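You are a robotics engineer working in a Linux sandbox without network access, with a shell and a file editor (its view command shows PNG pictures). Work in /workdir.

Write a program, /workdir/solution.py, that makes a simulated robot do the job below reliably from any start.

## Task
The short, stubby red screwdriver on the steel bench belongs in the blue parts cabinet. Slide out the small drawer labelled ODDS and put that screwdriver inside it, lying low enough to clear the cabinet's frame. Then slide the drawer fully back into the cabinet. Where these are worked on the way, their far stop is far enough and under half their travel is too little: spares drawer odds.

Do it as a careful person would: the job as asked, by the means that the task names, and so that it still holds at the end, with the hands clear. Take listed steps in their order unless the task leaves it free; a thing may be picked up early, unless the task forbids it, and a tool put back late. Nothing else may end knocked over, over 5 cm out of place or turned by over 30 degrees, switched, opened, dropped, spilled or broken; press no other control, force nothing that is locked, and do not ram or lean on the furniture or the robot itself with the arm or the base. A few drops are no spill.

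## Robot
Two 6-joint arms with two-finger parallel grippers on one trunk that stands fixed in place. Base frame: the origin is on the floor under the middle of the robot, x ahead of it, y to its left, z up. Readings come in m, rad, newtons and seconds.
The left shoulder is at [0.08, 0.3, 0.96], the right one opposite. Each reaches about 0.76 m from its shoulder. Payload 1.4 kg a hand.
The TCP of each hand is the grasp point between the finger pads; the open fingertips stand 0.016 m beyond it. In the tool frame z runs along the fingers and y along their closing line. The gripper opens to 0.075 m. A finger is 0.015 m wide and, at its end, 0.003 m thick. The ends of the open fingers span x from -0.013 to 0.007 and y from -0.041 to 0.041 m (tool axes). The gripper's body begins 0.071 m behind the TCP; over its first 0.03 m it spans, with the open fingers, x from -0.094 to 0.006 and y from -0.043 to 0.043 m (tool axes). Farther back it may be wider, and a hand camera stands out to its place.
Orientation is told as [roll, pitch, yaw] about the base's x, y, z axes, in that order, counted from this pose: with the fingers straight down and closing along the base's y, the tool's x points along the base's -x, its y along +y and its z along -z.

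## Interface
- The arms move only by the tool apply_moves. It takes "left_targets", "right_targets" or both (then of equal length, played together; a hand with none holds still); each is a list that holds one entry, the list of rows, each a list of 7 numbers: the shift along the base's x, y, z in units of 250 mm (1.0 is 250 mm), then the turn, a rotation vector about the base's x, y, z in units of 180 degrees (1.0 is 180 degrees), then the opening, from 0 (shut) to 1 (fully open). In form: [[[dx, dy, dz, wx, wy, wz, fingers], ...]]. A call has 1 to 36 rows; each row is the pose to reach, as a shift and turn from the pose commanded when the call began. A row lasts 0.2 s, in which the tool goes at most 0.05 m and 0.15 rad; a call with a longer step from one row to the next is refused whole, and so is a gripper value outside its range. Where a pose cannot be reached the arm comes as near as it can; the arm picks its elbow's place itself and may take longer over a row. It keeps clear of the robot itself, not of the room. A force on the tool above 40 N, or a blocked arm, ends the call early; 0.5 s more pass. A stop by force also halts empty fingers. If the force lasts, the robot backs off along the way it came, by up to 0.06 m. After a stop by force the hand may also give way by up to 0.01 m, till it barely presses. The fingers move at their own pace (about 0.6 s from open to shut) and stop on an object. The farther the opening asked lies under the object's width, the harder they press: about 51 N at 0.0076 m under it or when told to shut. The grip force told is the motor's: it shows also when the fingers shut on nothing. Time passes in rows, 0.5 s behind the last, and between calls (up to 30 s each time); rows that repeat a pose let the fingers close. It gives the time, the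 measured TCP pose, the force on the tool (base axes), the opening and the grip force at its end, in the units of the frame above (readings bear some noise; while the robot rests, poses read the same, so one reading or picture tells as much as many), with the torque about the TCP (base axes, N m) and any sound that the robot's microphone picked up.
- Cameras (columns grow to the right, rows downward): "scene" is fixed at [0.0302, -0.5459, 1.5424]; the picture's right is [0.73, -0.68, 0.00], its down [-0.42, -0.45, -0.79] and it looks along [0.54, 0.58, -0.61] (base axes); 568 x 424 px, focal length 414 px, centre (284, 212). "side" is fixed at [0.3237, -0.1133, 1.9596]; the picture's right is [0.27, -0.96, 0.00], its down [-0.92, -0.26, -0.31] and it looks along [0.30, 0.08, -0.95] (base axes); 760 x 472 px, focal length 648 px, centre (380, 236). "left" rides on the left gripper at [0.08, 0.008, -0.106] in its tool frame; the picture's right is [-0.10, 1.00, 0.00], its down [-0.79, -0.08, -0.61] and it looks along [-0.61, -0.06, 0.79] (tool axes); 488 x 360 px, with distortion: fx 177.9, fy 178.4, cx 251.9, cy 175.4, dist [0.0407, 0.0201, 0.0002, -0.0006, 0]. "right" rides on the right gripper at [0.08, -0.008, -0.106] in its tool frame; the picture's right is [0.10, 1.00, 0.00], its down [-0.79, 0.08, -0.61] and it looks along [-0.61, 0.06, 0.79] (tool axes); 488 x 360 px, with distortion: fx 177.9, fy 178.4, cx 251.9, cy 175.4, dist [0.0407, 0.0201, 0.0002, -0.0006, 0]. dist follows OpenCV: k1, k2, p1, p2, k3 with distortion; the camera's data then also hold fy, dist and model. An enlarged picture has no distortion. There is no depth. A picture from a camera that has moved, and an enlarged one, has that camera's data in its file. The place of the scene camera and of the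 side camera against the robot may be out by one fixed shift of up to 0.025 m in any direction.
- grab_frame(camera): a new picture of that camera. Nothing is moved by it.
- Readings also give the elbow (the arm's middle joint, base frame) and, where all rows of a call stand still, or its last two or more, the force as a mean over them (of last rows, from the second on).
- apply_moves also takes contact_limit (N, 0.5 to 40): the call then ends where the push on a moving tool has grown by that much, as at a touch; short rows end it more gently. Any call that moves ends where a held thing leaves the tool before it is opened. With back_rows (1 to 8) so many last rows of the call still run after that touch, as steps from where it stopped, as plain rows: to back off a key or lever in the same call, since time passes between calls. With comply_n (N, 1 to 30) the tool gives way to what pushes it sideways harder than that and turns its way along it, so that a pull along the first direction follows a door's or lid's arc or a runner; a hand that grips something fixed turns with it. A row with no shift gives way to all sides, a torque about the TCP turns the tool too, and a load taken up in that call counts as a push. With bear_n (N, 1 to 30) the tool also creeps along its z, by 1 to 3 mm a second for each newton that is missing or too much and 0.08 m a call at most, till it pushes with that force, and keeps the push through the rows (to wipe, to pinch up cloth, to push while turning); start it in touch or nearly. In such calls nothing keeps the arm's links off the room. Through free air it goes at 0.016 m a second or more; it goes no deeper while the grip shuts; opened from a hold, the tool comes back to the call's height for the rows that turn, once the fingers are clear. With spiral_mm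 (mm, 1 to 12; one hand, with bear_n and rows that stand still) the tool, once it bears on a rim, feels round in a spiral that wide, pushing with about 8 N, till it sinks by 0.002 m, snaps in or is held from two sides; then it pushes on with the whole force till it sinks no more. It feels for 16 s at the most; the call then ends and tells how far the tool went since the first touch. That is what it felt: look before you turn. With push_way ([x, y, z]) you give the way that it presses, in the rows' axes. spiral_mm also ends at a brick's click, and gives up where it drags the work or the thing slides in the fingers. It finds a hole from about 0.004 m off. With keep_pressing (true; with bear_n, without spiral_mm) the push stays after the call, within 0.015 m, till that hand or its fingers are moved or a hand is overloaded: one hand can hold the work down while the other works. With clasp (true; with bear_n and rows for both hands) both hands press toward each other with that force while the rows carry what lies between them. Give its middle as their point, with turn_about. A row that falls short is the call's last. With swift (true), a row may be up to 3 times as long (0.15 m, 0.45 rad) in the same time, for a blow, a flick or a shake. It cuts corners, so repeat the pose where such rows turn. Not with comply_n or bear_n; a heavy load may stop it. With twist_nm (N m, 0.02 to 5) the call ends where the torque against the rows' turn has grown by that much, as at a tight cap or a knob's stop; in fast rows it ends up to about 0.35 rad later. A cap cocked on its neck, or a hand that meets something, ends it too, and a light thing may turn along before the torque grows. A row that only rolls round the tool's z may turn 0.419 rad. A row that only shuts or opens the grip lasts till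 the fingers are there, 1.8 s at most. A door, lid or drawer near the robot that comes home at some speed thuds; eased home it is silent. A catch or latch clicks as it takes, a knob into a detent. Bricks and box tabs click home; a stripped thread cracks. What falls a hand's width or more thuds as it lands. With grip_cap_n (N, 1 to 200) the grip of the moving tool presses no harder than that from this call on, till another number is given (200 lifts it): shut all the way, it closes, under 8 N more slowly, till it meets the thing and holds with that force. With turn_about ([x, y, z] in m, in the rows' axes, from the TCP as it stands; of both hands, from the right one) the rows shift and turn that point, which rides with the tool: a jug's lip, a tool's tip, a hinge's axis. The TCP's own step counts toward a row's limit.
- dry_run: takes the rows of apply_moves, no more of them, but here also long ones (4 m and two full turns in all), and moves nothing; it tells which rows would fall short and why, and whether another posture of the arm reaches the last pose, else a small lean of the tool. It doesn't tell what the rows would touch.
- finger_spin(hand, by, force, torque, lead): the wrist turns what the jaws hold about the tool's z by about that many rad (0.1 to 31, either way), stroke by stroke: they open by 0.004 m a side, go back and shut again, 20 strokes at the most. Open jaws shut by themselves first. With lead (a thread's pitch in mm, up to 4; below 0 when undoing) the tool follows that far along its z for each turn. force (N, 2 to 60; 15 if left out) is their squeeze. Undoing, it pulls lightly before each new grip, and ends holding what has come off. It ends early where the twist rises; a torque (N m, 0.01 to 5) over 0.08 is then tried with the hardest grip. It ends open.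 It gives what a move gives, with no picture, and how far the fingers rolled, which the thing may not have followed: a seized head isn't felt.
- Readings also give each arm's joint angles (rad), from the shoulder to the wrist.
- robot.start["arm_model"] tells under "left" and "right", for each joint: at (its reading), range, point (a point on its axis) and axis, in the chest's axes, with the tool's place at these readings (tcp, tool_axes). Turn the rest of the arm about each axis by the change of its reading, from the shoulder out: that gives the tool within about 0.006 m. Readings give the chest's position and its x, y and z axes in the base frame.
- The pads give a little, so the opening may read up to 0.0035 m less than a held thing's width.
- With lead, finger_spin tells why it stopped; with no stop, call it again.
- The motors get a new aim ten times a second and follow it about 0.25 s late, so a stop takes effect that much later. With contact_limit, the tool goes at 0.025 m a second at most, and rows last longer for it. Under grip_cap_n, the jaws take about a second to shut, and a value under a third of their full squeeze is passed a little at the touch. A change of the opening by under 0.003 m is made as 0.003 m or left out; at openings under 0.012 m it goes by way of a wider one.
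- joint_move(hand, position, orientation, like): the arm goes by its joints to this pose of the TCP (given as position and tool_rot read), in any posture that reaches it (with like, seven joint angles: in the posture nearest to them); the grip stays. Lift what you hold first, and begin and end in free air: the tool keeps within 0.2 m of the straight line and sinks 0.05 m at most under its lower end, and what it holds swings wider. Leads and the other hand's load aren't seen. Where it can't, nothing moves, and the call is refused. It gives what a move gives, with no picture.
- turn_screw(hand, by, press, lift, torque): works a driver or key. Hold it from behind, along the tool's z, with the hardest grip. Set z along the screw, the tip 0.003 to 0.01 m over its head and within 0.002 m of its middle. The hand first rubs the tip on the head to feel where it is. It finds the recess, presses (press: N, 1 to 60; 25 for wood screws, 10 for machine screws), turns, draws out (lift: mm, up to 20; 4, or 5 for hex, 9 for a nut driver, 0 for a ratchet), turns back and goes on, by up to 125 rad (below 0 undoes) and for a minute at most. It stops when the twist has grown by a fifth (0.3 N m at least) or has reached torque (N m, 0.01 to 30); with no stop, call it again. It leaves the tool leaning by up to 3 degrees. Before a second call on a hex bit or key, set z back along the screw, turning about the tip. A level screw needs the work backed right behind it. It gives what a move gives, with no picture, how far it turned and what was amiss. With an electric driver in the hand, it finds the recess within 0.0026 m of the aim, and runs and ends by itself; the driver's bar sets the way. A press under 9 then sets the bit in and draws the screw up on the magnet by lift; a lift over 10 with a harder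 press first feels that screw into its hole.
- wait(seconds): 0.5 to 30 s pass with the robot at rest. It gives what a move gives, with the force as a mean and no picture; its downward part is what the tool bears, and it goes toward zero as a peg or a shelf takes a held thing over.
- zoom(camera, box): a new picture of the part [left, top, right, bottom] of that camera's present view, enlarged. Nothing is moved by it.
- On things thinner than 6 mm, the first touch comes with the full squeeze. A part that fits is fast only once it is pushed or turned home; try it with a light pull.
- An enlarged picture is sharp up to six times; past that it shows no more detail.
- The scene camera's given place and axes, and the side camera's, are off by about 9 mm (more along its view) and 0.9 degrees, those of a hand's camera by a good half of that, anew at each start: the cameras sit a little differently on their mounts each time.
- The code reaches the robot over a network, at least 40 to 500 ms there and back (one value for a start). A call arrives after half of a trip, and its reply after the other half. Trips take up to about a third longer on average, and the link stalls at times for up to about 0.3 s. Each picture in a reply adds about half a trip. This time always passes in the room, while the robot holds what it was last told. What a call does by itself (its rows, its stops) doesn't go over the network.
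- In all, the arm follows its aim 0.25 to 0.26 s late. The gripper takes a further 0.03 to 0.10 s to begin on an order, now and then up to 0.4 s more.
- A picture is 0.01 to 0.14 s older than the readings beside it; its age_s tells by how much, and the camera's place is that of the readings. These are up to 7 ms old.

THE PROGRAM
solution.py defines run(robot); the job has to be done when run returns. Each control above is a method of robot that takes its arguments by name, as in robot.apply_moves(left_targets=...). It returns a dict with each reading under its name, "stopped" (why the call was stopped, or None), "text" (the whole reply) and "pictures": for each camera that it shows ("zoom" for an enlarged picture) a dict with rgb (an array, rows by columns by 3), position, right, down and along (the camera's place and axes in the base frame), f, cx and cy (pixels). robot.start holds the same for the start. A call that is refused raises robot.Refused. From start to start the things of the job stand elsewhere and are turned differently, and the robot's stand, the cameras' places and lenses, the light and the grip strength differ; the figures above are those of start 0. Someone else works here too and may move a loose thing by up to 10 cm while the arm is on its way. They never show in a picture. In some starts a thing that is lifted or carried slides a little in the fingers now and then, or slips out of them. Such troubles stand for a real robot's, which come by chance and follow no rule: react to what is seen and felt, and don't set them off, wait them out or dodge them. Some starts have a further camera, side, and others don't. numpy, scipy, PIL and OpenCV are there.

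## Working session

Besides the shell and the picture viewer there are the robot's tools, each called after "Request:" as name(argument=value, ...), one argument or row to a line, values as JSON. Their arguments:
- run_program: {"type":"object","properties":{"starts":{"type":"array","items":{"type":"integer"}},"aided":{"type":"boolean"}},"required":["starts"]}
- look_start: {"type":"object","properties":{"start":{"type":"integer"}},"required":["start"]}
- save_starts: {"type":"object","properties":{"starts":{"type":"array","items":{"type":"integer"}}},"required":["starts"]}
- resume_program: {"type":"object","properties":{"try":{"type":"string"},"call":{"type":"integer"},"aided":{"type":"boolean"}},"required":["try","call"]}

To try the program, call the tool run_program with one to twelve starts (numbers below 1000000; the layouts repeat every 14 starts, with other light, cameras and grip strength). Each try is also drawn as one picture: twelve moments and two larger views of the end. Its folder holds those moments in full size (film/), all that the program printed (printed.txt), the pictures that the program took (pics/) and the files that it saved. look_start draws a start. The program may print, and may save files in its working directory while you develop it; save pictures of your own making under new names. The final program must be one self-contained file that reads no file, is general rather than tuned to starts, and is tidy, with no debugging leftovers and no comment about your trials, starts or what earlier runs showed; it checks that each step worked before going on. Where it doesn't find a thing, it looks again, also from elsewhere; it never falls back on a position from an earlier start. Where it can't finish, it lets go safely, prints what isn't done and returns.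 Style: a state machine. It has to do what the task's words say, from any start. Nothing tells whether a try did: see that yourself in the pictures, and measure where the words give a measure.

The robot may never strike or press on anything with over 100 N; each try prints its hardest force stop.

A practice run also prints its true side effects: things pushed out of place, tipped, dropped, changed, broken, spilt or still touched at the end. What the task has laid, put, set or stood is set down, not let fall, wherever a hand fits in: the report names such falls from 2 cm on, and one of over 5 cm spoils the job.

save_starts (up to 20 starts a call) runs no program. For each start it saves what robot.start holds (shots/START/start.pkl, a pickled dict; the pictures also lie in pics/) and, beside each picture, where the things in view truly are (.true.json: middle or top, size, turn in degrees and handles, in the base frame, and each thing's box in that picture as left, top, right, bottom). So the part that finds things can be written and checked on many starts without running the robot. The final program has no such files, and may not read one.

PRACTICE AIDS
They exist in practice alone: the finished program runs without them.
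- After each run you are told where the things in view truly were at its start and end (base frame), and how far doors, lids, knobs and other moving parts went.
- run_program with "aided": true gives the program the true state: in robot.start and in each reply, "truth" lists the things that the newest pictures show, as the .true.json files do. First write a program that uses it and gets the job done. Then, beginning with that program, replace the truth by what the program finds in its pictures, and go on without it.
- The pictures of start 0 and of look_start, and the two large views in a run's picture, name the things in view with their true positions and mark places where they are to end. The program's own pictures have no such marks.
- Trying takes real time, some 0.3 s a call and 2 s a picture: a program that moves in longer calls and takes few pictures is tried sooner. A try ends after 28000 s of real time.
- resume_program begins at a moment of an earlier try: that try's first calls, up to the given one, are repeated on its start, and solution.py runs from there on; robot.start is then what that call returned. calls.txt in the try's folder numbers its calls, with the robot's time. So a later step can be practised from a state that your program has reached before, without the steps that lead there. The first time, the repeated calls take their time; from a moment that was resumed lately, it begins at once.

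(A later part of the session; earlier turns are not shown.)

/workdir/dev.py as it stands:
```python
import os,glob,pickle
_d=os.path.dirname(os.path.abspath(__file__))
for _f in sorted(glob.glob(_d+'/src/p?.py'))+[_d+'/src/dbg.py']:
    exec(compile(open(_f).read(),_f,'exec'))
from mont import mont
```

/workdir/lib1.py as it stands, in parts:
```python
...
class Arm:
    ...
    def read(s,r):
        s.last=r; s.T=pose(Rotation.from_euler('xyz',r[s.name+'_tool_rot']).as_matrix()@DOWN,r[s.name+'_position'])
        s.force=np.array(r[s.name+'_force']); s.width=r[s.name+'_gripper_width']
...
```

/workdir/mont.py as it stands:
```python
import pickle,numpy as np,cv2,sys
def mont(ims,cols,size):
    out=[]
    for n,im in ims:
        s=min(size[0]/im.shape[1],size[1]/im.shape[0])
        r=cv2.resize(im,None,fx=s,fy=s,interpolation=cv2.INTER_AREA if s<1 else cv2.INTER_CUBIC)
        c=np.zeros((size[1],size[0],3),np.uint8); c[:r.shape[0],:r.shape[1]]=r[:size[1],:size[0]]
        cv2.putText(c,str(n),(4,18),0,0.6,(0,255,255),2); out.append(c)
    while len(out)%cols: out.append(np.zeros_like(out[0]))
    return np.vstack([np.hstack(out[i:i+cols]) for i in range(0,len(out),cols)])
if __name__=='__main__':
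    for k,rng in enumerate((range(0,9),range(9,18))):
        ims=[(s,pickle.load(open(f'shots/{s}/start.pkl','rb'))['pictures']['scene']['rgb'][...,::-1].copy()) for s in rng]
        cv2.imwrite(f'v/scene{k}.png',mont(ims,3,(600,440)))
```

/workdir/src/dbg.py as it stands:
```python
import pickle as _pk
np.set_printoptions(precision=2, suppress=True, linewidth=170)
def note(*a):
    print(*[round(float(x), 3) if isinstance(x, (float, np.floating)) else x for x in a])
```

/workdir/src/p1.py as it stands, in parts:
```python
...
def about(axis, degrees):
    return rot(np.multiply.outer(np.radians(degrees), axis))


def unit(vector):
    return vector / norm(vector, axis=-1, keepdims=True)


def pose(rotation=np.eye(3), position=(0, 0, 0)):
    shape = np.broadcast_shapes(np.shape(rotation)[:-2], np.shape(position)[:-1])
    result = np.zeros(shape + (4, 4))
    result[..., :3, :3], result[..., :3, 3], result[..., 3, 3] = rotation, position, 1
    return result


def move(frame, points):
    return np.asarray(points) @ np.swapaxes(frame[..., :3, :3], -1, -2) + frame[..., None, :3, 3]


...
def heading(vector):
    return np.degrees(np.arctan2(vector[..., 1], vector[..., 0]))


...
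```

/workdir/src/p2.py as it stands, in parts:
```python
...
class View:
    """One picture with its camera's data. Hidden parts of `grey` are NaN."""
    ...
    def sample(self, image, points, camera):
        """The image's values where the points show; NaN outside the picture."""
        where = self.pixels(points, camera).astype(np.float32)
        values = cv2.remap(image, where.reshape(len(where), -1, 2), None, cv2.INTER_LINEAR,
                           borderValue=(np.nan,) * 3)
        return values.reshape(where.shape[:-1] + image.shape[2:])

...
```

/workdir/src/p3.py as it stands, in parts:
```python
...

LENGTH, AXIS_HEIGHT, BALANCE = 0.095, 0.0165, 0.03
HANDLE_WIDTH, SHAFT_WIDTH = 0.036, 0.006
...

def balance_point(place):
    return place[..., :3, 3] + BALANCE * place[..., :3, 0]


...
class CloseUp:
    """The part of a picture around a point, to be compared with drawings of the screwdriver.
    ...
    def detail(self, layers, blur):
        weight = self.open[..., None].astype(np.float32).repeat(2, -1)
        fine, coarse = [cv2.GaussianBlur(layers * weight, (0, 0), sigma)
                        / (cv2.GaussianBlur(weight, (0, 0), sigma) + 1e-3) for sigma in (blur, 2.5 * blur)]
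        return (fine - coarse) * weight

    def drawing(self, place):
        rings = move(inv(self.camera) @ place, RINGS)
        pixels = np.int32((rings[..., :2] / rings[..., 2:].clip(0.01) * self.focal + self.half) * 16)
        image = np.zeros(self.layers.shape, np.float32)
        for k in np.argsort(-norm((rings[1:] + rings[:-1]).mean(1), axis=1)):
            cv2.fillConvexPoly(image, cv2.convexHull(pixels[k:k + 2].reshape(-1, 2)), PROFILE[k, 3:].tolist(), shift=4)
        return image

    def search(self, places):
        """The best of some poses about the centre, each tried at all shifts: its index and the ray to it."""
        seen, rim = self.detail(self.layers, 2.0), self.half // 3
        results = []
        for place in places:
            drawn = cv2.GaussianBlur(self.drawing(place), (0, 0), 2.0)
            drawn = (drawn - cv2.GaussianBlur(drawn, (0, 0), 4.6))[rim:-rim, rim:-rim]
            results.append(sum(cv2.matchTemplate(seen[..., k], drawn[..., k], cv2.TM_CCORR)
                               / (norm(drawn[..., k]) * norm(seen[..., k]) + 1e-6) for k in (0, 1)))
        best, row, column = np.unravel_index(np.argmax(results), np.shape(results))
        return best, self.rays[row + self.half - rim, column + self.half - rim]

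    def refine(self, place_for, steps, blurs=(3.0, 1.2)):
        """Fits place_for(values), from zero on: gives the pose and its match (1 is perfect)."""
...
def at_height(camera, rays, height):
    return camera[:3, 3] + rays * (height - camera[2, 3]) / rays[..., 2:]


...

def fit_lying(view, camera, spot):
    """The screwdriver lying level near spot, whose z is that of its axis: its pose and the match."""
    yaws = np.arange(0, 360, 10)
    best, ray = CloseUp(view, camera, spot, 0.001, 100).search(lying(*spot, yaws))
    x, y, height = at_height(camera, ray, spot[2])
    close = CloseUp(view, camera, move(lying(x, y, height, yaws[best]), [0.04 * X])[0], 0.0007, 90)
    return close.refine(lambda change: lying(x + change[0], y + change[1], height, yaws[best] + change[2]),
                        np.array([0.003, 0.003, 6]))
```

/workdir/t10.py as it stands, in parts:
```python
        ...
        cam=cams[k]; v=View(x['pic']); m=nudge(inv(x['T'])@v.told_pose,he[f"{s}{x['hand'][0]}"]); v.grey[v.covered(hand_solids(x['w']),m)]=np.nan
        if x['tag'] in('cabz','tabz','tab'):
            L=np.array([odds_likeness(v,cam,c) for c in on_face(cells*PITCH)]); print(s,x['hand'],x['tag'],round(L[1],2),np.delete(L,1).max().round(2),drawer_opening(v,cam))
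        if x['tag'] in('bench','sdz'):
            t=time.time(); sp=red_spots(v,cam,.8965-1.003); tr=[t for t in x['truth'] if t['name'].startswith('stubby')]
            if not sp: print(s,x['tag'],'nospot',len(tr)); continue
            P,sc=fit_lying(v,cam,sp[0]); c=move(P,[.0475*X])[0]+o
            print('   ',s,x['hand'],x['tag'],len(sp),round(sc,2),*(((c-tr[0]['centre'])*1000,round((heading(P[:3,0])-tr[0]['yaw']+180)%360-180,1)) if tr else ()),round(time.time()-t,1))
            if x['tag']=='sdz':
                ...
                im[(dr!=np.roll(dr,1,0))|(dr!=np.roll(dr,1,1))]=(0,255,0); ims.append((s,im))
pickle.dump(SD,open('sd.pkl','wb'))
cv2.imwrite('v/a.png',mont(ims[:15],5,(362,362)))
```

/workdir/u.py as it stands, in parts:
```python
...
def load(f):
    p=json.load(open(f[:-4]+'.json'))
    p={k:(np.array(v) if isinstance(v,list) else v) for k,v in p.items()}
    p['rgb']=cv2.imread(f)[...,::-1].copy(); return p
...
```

View /workdir/v/a.png

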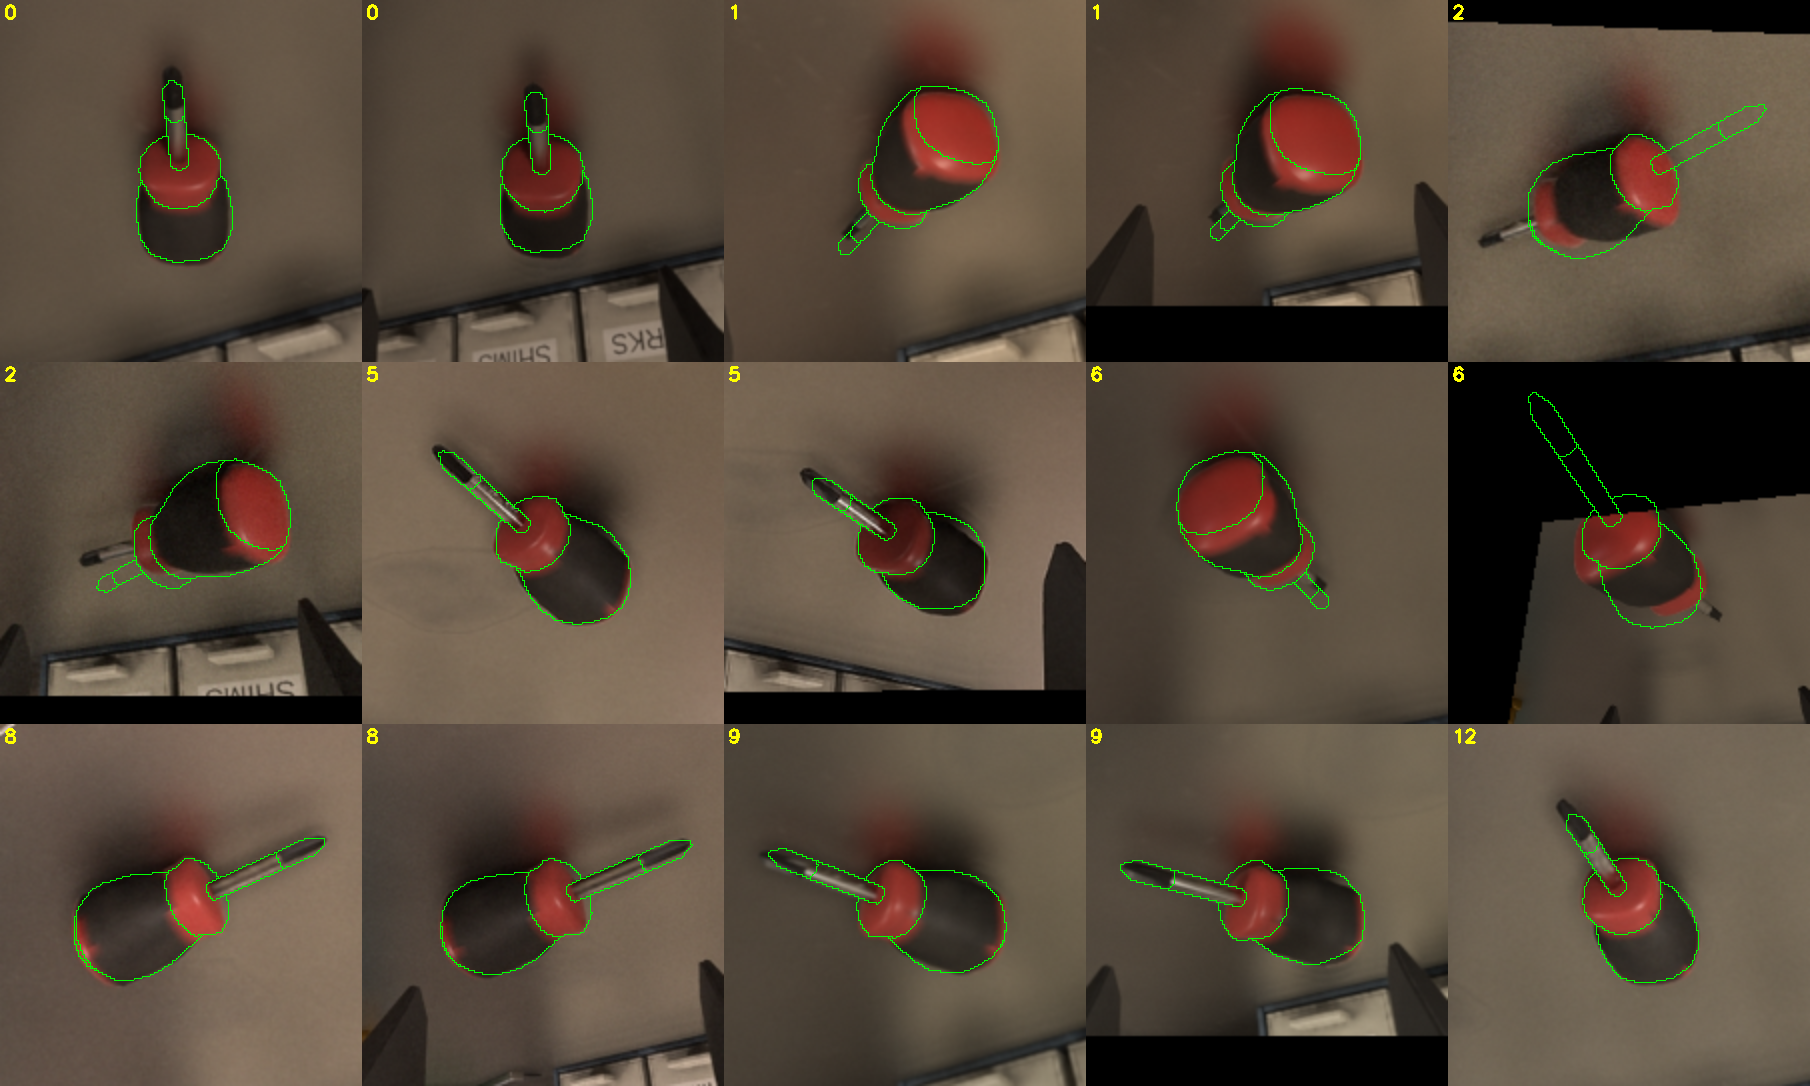

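```bash
cd /workdir && cat > t11.py <<'E'
from dev import *
import dev
SD=pickle.load(open('sd.pkl','rb')); S=[0,1,2,5,6,8,9,12]; TR=[]
for s in S:
    d=pickle.load(open(f'runs/004_start{s}/data.pkl','rb')); o=d['H']+[.018,0,.025]
    for x in d['shots']:
        if x['tag']=='sdz':
            t=[t for t in x['truth'] if t['name'].startswith('stubby')][0]; TR.append((s,np.array(t['centre'])-o,t['yaw']))
    print(t)
ims=[]
for (pic,g,cam,P),(s,c,yaw) in zip(SD,TR):
    if s not in (2,8,9,5): continue
    v=View(pic); a=about(Z,yaw)@X; side=np.cross(Z,a)
    vw=unit(c-cam[:3,3]); up=unit(np.cross(vw,a)); up*=np.sign(up[2])
    u,w=np.meshgrid(np.arange(-60,60,.2)/1000,np.arange(30,-30,-.2)/1000)
    im=np.nan_to_num(v.sample(v.rgb,c+u[...,None]*a+w[...,None]*up,cam))[...,::-1].clip(0,160)*1.55; im=im.astype(np.uint8).copy()
    im[150,::3]=(0,255,0); im[::3,62]=im[::3,537]=(0,255,0); ims.append((f'{s} {np.degrees(np.arcsin(vw@a)):.0f} up{up[2]:.2f}',im))
cv2.imwrite('v/a.png',mont(ims,3,(600,300)))
E
python3 t11.py
```

```text
{'name': 'stubby screwdriver', 'centre': [0.565, 0.058, 0.896], 'size': [0.095, 0.036, 0.033], 'yaw': 152.0, 'tilt': 0, 'foot_top_z': [0.88, 0.913], 'handles': [[0.588, 0.046, 0.896]]}
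{'name': 'stubby screwdriver', 'centre': [0.588, 0.057, 0.896], 'size': [0.095, 0.036, 0.033], 'yaw': -57.0, 'tilt': 0, 'foot_top_z': [0.88, 0.913], 'handles': [[0.574, 0.079, 0.896]]}
{'name': 'stubby screwdriver', 'centre': [0.559, 0.139, 0.896], 'size': [0.095, 0.036, 0.033], 'yaw': -68.0, 'tilt': 0, 'foot_top_z': [0.88, 0.913], 'handles': [[0.549, 0.163, 0.896]]}
{'name': 'stubby screwdriver', 'centre': [0.525, 0.04, 0.896], 'size': [0.095, 0.036, 0.033], 'yaw': -100.0, 'tilt': 0, 'foot_top_z': [0.88, 0.913], 'handles': [[0.53, 0.065, 0.896]]}
{'name': 'stubby screwdriver', 'centre': [0.47, 0.105, 0.897], 'size': [0.095, 0.036, 0.033], 'yaw': -2.0, 'tilt': 7, 'foot_top_z': [0.878, 0.916], 'handles': [[0.444, 0.106, 0.896]]}
{'name': 'stubby screwdriver', 'centre': [0.468, 0.069, 0.896], 'size': [0.095, 0.036, 0.033], 'yaw': 79.0, 'tilt': 0, 'foot_top_z': [0.88, 0.913], 'handles': [[0.463, 0.044, 0.896]]}
{'name': 'stubby screwdriver', 'centre': [0.543, 0.072, 0.896], 'size': [0.095, 0.036, 0.033], 'yaw': -151.0, 'tilt': 0, 'foot_top_z': [0.88, 0.913], 'handles': [[0.566, 0.085, 0.896]]}
{'name': 'stubby screwdriver', 'centre': [0.493, 0.142, 0.896], 'size': [0.095, 0.036, 0.033], 'yaw': 177.0, 'tilt': 0, 'foot_top_z': [0.88, 0.913], 'handles': [[0.519, 0.141, 0.896]]}
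```

View /workdir/v/a.png

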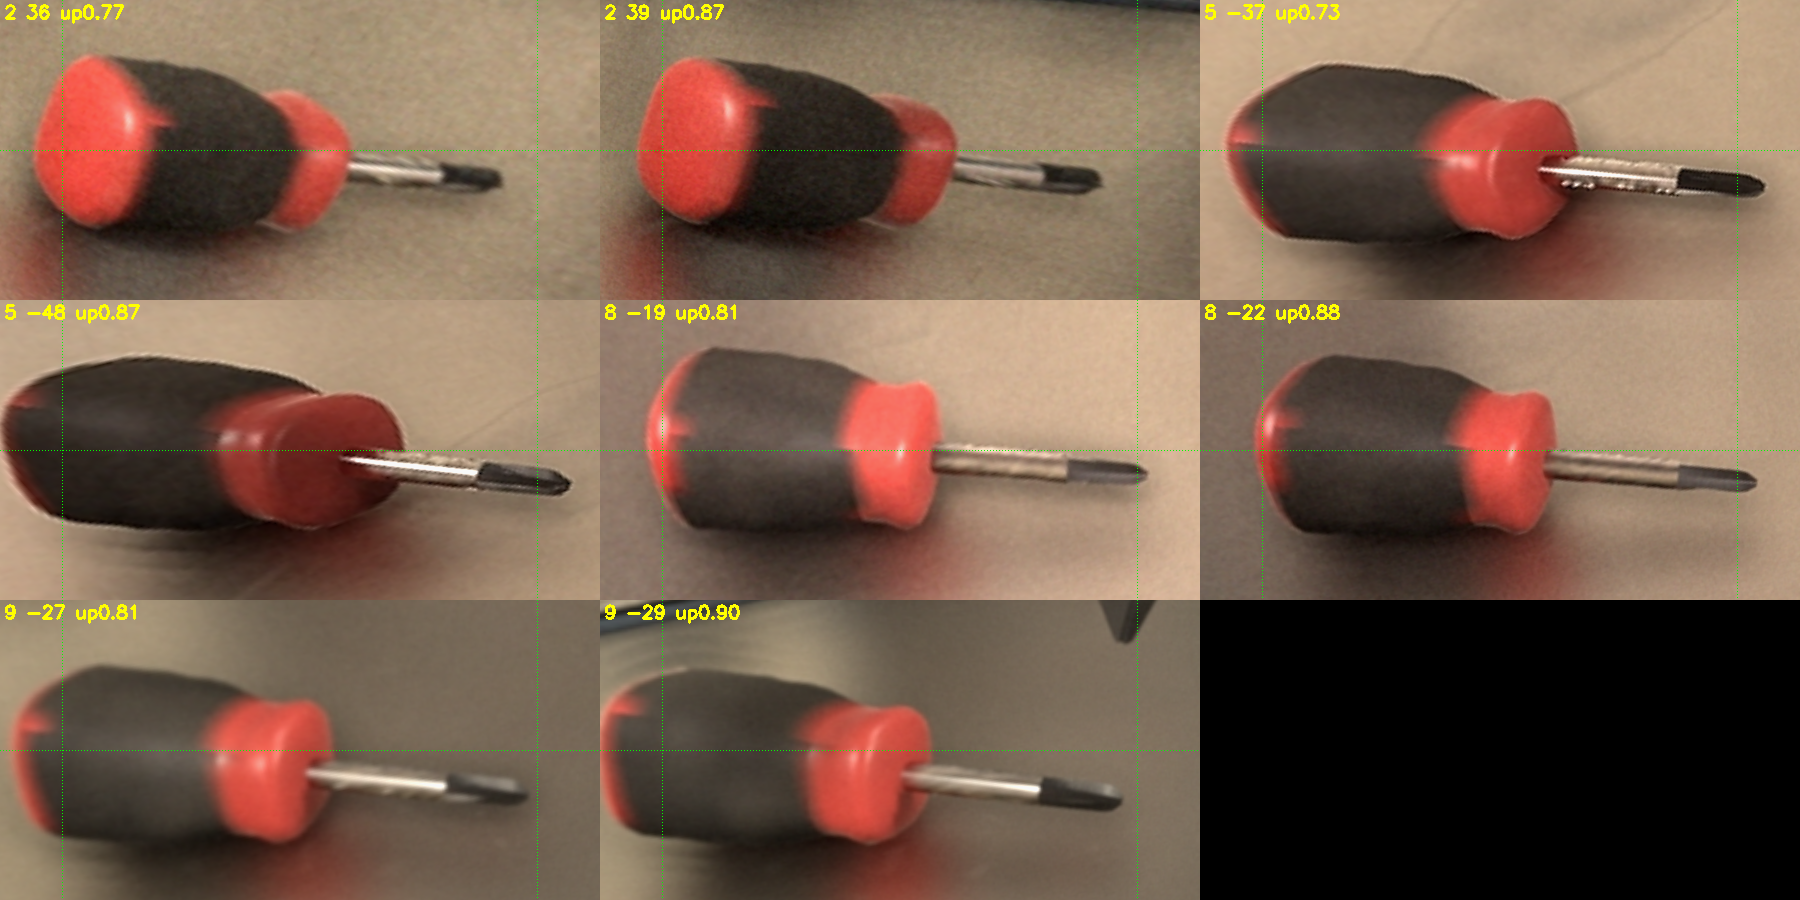

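```bash
cd /workdir
cat > t12.py <<'E'
from dev import *
import dev
SD=pickle.load(open('sd.pkl','rb')); S=[0,1,2,5,6,8,9,12]; V=[]
k=0
for s in S:
    d=pickle.load(open(f'runs/004_start{s}/data.pkl','rb')); o=d['H']+[.018,0,.025]
    for x in d['shots']:
        if x['tag']=='sdz':
            t=[t for t in x['truth'] if t['name'].startswith('stubby')][0]; pic,g,cam,P=SD[k]; k+=1
            if s==6: continue
            v=View(pic); v.grey=g; c=np.array(t['centre'])-o; cu=CloseUp(v,cam,c,.0007,90); b=c-about(Z,t['yaw'])@X*0.0175
            V.append(dict(s=s,cu=cu,v=v,cam=cam,b=b,yaw=t['yaw'],d=np.zeros(3),seen={bl:cu.detail(cu.layers,bl) for bl in(1.2,2)}))
G=dict(pitch=7.,h=.0155,sq=.1,flat=.07)
def rings():
    turn=np.arange(16)*np.pi/8; distance,hw,sq=PROFILE.T[:3,:,None]
    r=hw*(1+G['sq']*sq*np.sin(2*turn)**2)
    dev.RINGS=np.stack([distance+0*turn,r*np.cos(turn),r*np.sin(turn)*(1-G['flat']*sq)],-1)/1000
def place(w,d): return pose(about(Z,w['yaw']+d[2])@about(Y,G['pitch']),[w['b'][0]+d[0],w['b'][1]+d[1],.88-1.003+G['h']])@pose(position=-.03*X)
def sc(w,bl):
    dr=w['cu'].detail(w['cu'].drawing(place(w,w['d'])),bl); s=w['seen'][bl]*w['near'][...,None]
    return np.mean((dr*s).sum((0,1))/norm(dr,axis=(0,1))/norm(s,axis=(0,1)))
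def tot(bl): rings(); return np.mean([sc(w,bl) for w in V])
for it in range(7):
    rings(); bl=2 if it<3 else 1.2
    for w in V:
        P,m=w['cu'].refine(lambda c:place(w,w['d']+c),np.array([.002,.002,4]),(3,bl) if it==0 else (bl,)); b=balance_point(P)
        w['d']=np.r_[(b-w['b'])[:2],(heading(P[:3,0])-w['yaw']+180)%360-180]; w['near']=cv2.dilate(w['cu'].drawing(P)[...,1],np.ones((25,25)))>0
    best=tot(bl); f=1 if it<4 else .5
    keys=[(G,'pitch',.6),(G,'h',.0004),(G,'sq',.02),(G,'flat',.02)]+[(PROFILE,(i,0),.7) for i in range(15)]+[(PROFILE,(i,1),.4) for i in range(15)]+[(PROFILE,(i,2),.25) for i in range(11)]+[(PROFILE,(i,4),.15) for i in(0,1,7,8,9,10,11,12,13)]
    for D_,k,st in keys:
        for sg in(1,-1):
            n=0
            while n<3:
                D_[k]+=sg*st*f; t=tot(bl) if (np.diff(PROFILE[:,0])>=0).all() else -1
                if t>best+2e-4: best=t; n+=1
                else: D_[k]-=sg*st*f; break
            if n: break
    print(it,round(best,3),{k:round(v,4) for k,v in G.items()},flush=True)
print(PROFILE); rings(); ims=[]
for w in V:
    print(w['s'],w['d']*[1000,1000,1],round(sc(w,1.2),2)); cu=w['cu']; v=w['v']
    im=v.sample(v.rgb,w['cam'][:3,3]+cu.rays*.0007,w['cam']); im=cv2.resize(np.nan_to_num(im)[...,::-1].astype(np.uint8),None,fx=2,fy=2); dr=cv2.resize(cu.drawing(place(w,w['d'])).sum(2),None,fx=2,fy=2,interpolation=0)
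    im[(dr!=np.roll(dr,1,0))|(dr!=np.roll(dr,1,1))]=(0,255,0); ims.append((w['s'],im))
cv2.imwrite('v/a.png',mont(ims[2:12],5,(362,362)))
E
time python3 t12.py
```

```text
0 0.726 {'pitch': 7.0, 'h': 0.0155, 'sq': 0.14, 'flat': 0.07}
1 0.765 {'pitch': 7.0, 'h': 0.0155, 'sq': 0.14, 'flat': 0.07}
2 0.778 {'pitch': 7.0, 'h': 0.0155, 'sq': 0.14, 'flat': 0.07}
3 0.676 {'pitch': 7.0, 'h': 0.0155, 'sq': 0.14, 'flat': 0.07}
4 0.681 {'pitch': 7.0, 'h': 0.0155, 'sq': 0.14, 'flat': 0.07}
5 0.683 {'pitch': 7.0, 'h': 0.0155, 'sq': 0.14, 'flat': 0.07}
6 0.683 {'pitch': 7.0, 'h': 0.0155, 'sq': 0.14, 'flat': 0.07}
[[ 0.    7.5   0.6   1.    0.4 ]
 [ 2.2  11.6   0.25  1.    0.25]
 [ 8.5  16.2   0.75  0.    1.  ]
 [10.   16.2   1.12  0.    1.  ]
 [16.3  16.    1.25  0.    1.  ]
 [27.4  16.2   0.9   0.    1.  ]
 [37.4  13.6   1.1   0.    1.  ]
 [39.2  13.2   0.05  1.    0.55]
 [42.2  12.    0.2   1.    0.4 ]
 [49.   13.6   0.2   1.    0.32]
 [50.3  10.6   0.2   1.    0.47]
 [54.6   1.9   0.    0.   -0.6 ]
 [79.3   2.3   0.    0.    1.05]
 [91.    1.9   0.    0.    1.05]
 [94.65  0.7   0.    0.    0.  ]]
0 [ 2.38  1.94 -0.93] 0.78
0 [ 3.06  1.93 -1.25] 0.75
1 [ 0.42  2.63 -0.11] 0.68
1 [0.03 3.5  0.34] 0.65
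2 [-1.47  2.22  0.38] 0.69
2 [-0.14  2.01  0.72] 0.66
5 [-2.38 -4.21 -0.13] 0.69
5 [ 1.07 -3.45 -1.03] 0.69
8 [ 2.41  0.03 -1.49] 0.64
8 [ 1.61  3.66 -1.16] 0.63
9 [-0.24  3.27 -1.84] 0.6
9 [-0.44  3.53 -2.73] 0.62
12 [-1.03  2.41 -0.56] 0.73
12 [ 0.66  3.41 -0.55] 0.75
real	0m45.243s
user	0m45.233s
sys	0m0.111s
```

View /workdir/v/a.png

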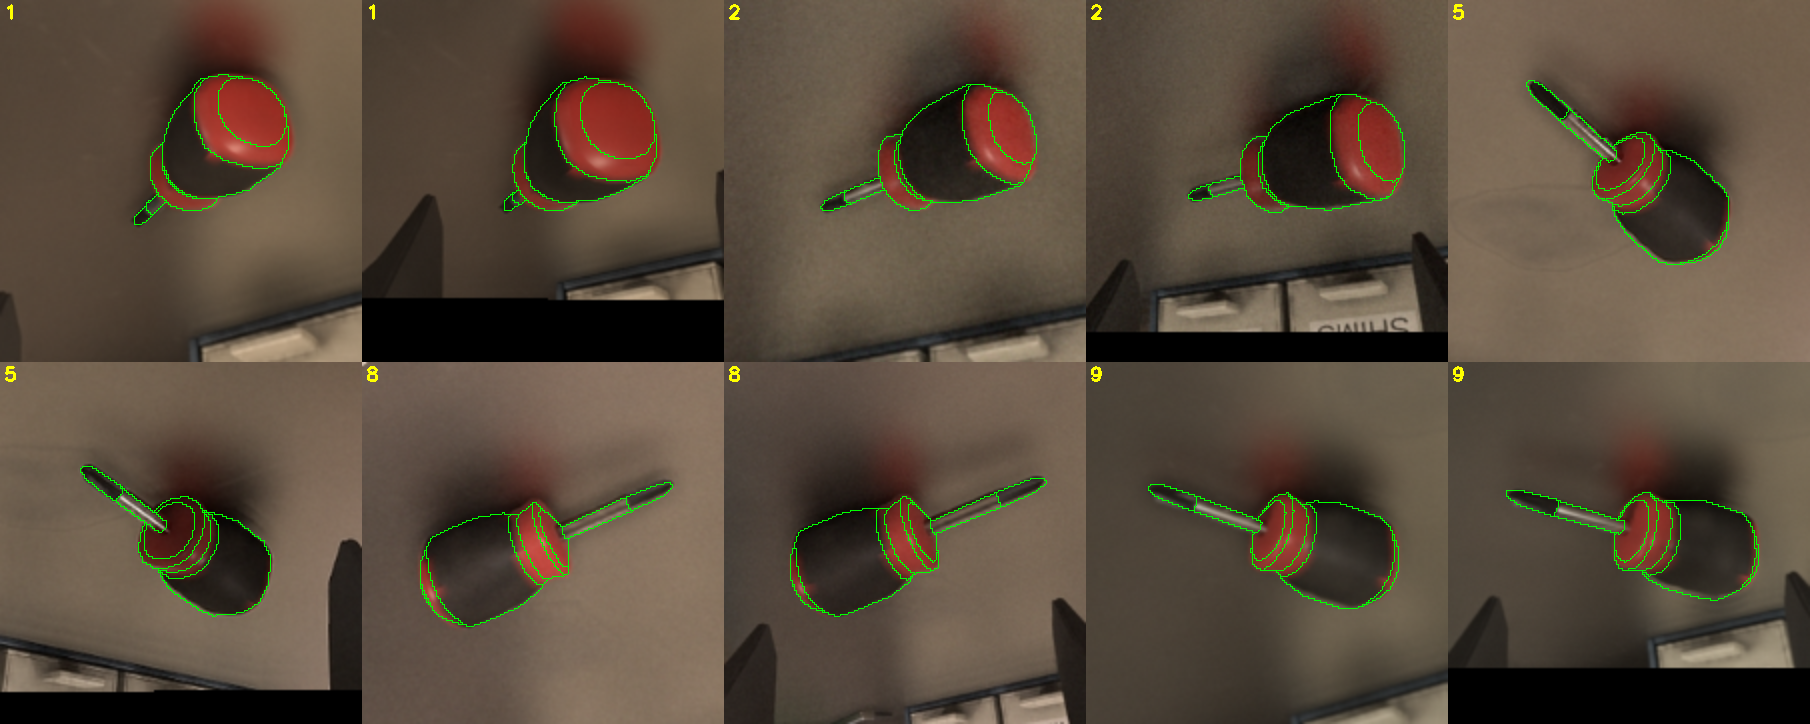

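```bash
cd /workdir && python3 - <<'E'
import re
s=open('src/p3.py').read()
a=s.index('LENGTH, AXIS_HEIGHT'); b=s.index('def balance_point')
s=s[:a]+'''LENGTH, BALANCE, AXIS_HEIGHT = 0.095, 0.03, 0.0155
DIP = 7.0                                 # degrees by which its tip sinks as it rests on the handle's taper
# From butt to tip: distance and half width (mm), squareness, then redness and darkness up to the next.
PROFILE = np.array([(0, 7.5, 0.5, 1, 0.35), (2.2, 11.6, 0.4, 1, 0.35), (8.5, 16.1, 0.85, 0, 1),
                    (16, 16.3, 1.2, 0, 1), (27.5, 16.1, 0.9, 0, 1), (39, 13.2, 0.5, 1, 0.45),
                    (42.5, 12, 0.2, 1, 0.45), (49, 13.6, 0.2, 1, 0.45), (51, 10.6, 0.2, 1, 0.45),
                    (53.5, 2.3, 0, 0, -0.3), (79.5, 2.3, 0, 0, 1), (91, 2, 0, 0, 1), (95, 0.7, 0, 0, 1)])


def screwdriver_rings():
    turn = np.arange(16) * np.pi / 8
    distance, half_width, squareness = PROFILE.T[:3, :, None]
    radius = half_width * (1 + 0.14 * squareness * np.sin(2 * turn)**2)
    return np.stack([distance + 0 * turn, radius * np.cos(turn),
                     radius * np.sin(turn) * (1 - 0.07 * squareness)], -1) / 1000


RINGS = screwdriver_rings()


def lying(balance, yaw, dip=DIP):
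    """The pose of a screwdriver at rest, from its point of balance and its angles."""
    return pose(about(Z, yaw) @ about(Y, dip), balance) @ pose(position=-BALANCE * X)


'''+s[b:]
a=s.index('def fit_lying')
s=s[:a]+'''def fit_lying(view, camera, spot):
    """The screwdriver at rest near spot, whose z is that of its balance: its pose and the match."""
    yaws = np.arange(0, 360, 10)
    wide, fits = CloseUp(view, camera, spot, 0.001, 105), []
    for index, ray in wide.search(lying(spot, yaws)):
        balance, yaw = at_height(camera, ray, spot[2]), yaws[index]
        close = CloseUp(view, camera, move(lying(balance, yaw), [0.04 * X])[0], 0.0007, 90)
        fits.append(close.refine(
            lambda change: lying(balance + [*change[:2], 0], yaw + change[2], np.clip(DIP - change[3], -1, DIP + 1)),
            np.array([0.003, 0.003, 6, 4])))
    return max(fits, key=lambda fit: fit[1])


def find_clutter(view, camera, bench):
    """A map of the bench in front of the cabinet: its points, which are in view and which show a thing."""
    x, y = np.meshgrid(np.arange(-0.45, -0.05, 0.002), np.arange(-0.7, 0.7, 0.002))
    points = np.stack([x, y, 0 * x + bench + 0.01], -1)
    image = np.log(view.sample(cv2.GaussianBlur(view.rgb, (0, 0), 0.7), points, camera) + 15)
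    detail = np.abs(cv2.GaussianBlur(image, (0, 0), 0.8) - cv2.GaussianBlur(image, (7, 7), 3)).max(-1)
    shown = np.isfinite(detail + view.sample(view.grey, points, camera))
    return points, shown, shown & (detail > 0.06)
'''
s=s.replace('''        """The best of some poses about the centre, each tried at all shifts: its index and the ray to it."""''','''        """Tries poses about the centre at all shifts: the index and ray of the best three unlike ones."""''')
s=s.replace('''        best, row, column = np.unravel_index(np.argmax(results), np.shape(results))
        return best, self.rays[row + self.half - rim, column + self.half - rim]
''','''        scores = np.max(results, (1, 2))
        peaks = np.flatnonzero(scores == ndimage.maximum_filter1d(scores, 7, mode='wrap'))
        rays = self.rays[self.half - rim:self.half + rim + 1, self.half - rim:self.half + rim + 1].reshape(-1, 3)
        return [(index, rays[results[index].argmax()]) for index in peaks[np.argsort(-scores[peaks])][:3]]
''')
open('src/p3.py','w').write(s)
t=open('t10.py').read()
t=t.replace("if x['tag'] in('cabz','tabz','tab'):","if 0:").replace(".8965-1.003",".8955-1.003").replace("round(time.time()-t,1))","round(np.degrees(np.arcsin(-P[2,0])),1),round(time.time()-t,1))")
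t=t.replace("            if x['tag']=='sdz':","""            if x['tag']=='bench':
                Pn,sh,cl=find_clutter(v,cam,.88-1.003); im=np.nan_to_num(v.sample(v.rgb,Pn,cam))[...,::-1].astype(np.uint8); im[cl]=(0,255,0); im[~sh]//=3; ims.append((s,im.transpose(1,0,2)[::-1,::-1].copy()))
            if 0:""").replace("pickle.dump(SD,open('sd.pkl','wb'))","").replace("mont(ims[:15],5,(362,362))","mont(ims[:12],3,(630,180))")
open('t10.py','w').write(t)
E
python3 t10.py
```

```text
    0 left bench 1 0.59 [ 0.15  1.95 -2.1 ] -0.4 5.2 0.7
    0 left sdz 1 0.75 [ 2.42  2.25 -2.94] -0.6 8.0 1.0
    0 left sdz 2 0.73 [ 2.29  2.9  -2.25] -1.1 5.7 1.1
    1 left bench 1 0.58 [ 3.49  2.88 -2.65] 4.8 7.1 0.7
    1 right bench 2 0.58 [ 2.76 -0.95 -2.94] 0.4 8.0 1.0
    1 left sdz 2 0.68 [ 0.44  2.65 -2.53] -0.4 6.7 1.0
    1 left sdz 3 0.65 [ 0.08  3.19 -2.53] -0.1 6.6 1.0
    2 left bench 3 0.47 [ 3.13 -0.54 -2.94] 1.7 8.0 0.6
    2 right bench 1 0.57 [ 2.8  -2.02 -2.31] -3.0 5.9 1.0
    2 left sdz 2 0.7 [-1.28  2.51 -2.49] 0.3 6.5 0.7
    2 left sdz 2 0.67 [-0.75  2.18 -2.4 ] 0.7 6.2 0.9
    5 right bench 1 0.73 [-0.85 -2.61 -1.8 ] -1.9 4.3 0.9
    5 right sdz 2 0.67 [-3.26 -4.63 -2.19] -1.2 5.5 1.0
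    5 right sdz 1 0.65 [ 0.97 -3.17 -2.65] -0.3 7.1 1.0
    6 right bench 3 0.35 [-191.81 -179.85   -0.79] -20.9 1.0 1.2
    6 left sdz 2 0.7 [-1.41  2.56 -2.94] -1.4 8.0 1.5
    6 left sdz 2 0.68 [ 2.88  0.8  -3.37] -0.4 6.1 1.5
    8 left bench 2 0.64 [ 1.97  0.56 -1.61] 0.9 3.6 0.9
    8 left sdz 2 0.63 [ 2.85 -0.28 -2.74] -1.9 7.4 1.0
    8 left sdz 4 0.65 [ 2.33  3.29 -2.74] -1.7 7.3 1.0
    9 left bench 1 0.49 [ 2.7   1.87 -1.27] -4.4 2.5 0.9
    9 right bench 1 0.69 [ 3.25 -0.18 -2.91] 0.1 7.9 1.0
    9 left sdz 3 0.57 [-0.78  3.79 -2.54] -1.6 6.7 1.5
    9 left sdz 4 0.57 [-2.11  4.94 -2.56] -1.9 6.8 1.4
    12 left bench 1 0.63 [ 5.51 -0.46 -1.96] -0.2 4.8 0.9
    12 right bench 2 0.6 [ 0.53 -2.61 -1.77] 2.4 4.2 0.8
    12 left sdz 1 0.7 [-1.01  2.34 -2.55] -0.5 6.7 1.3
    12 left sdz 1 0.72 [ 0.4   3.99 -2.37] -0.5 6.1 1.3
```

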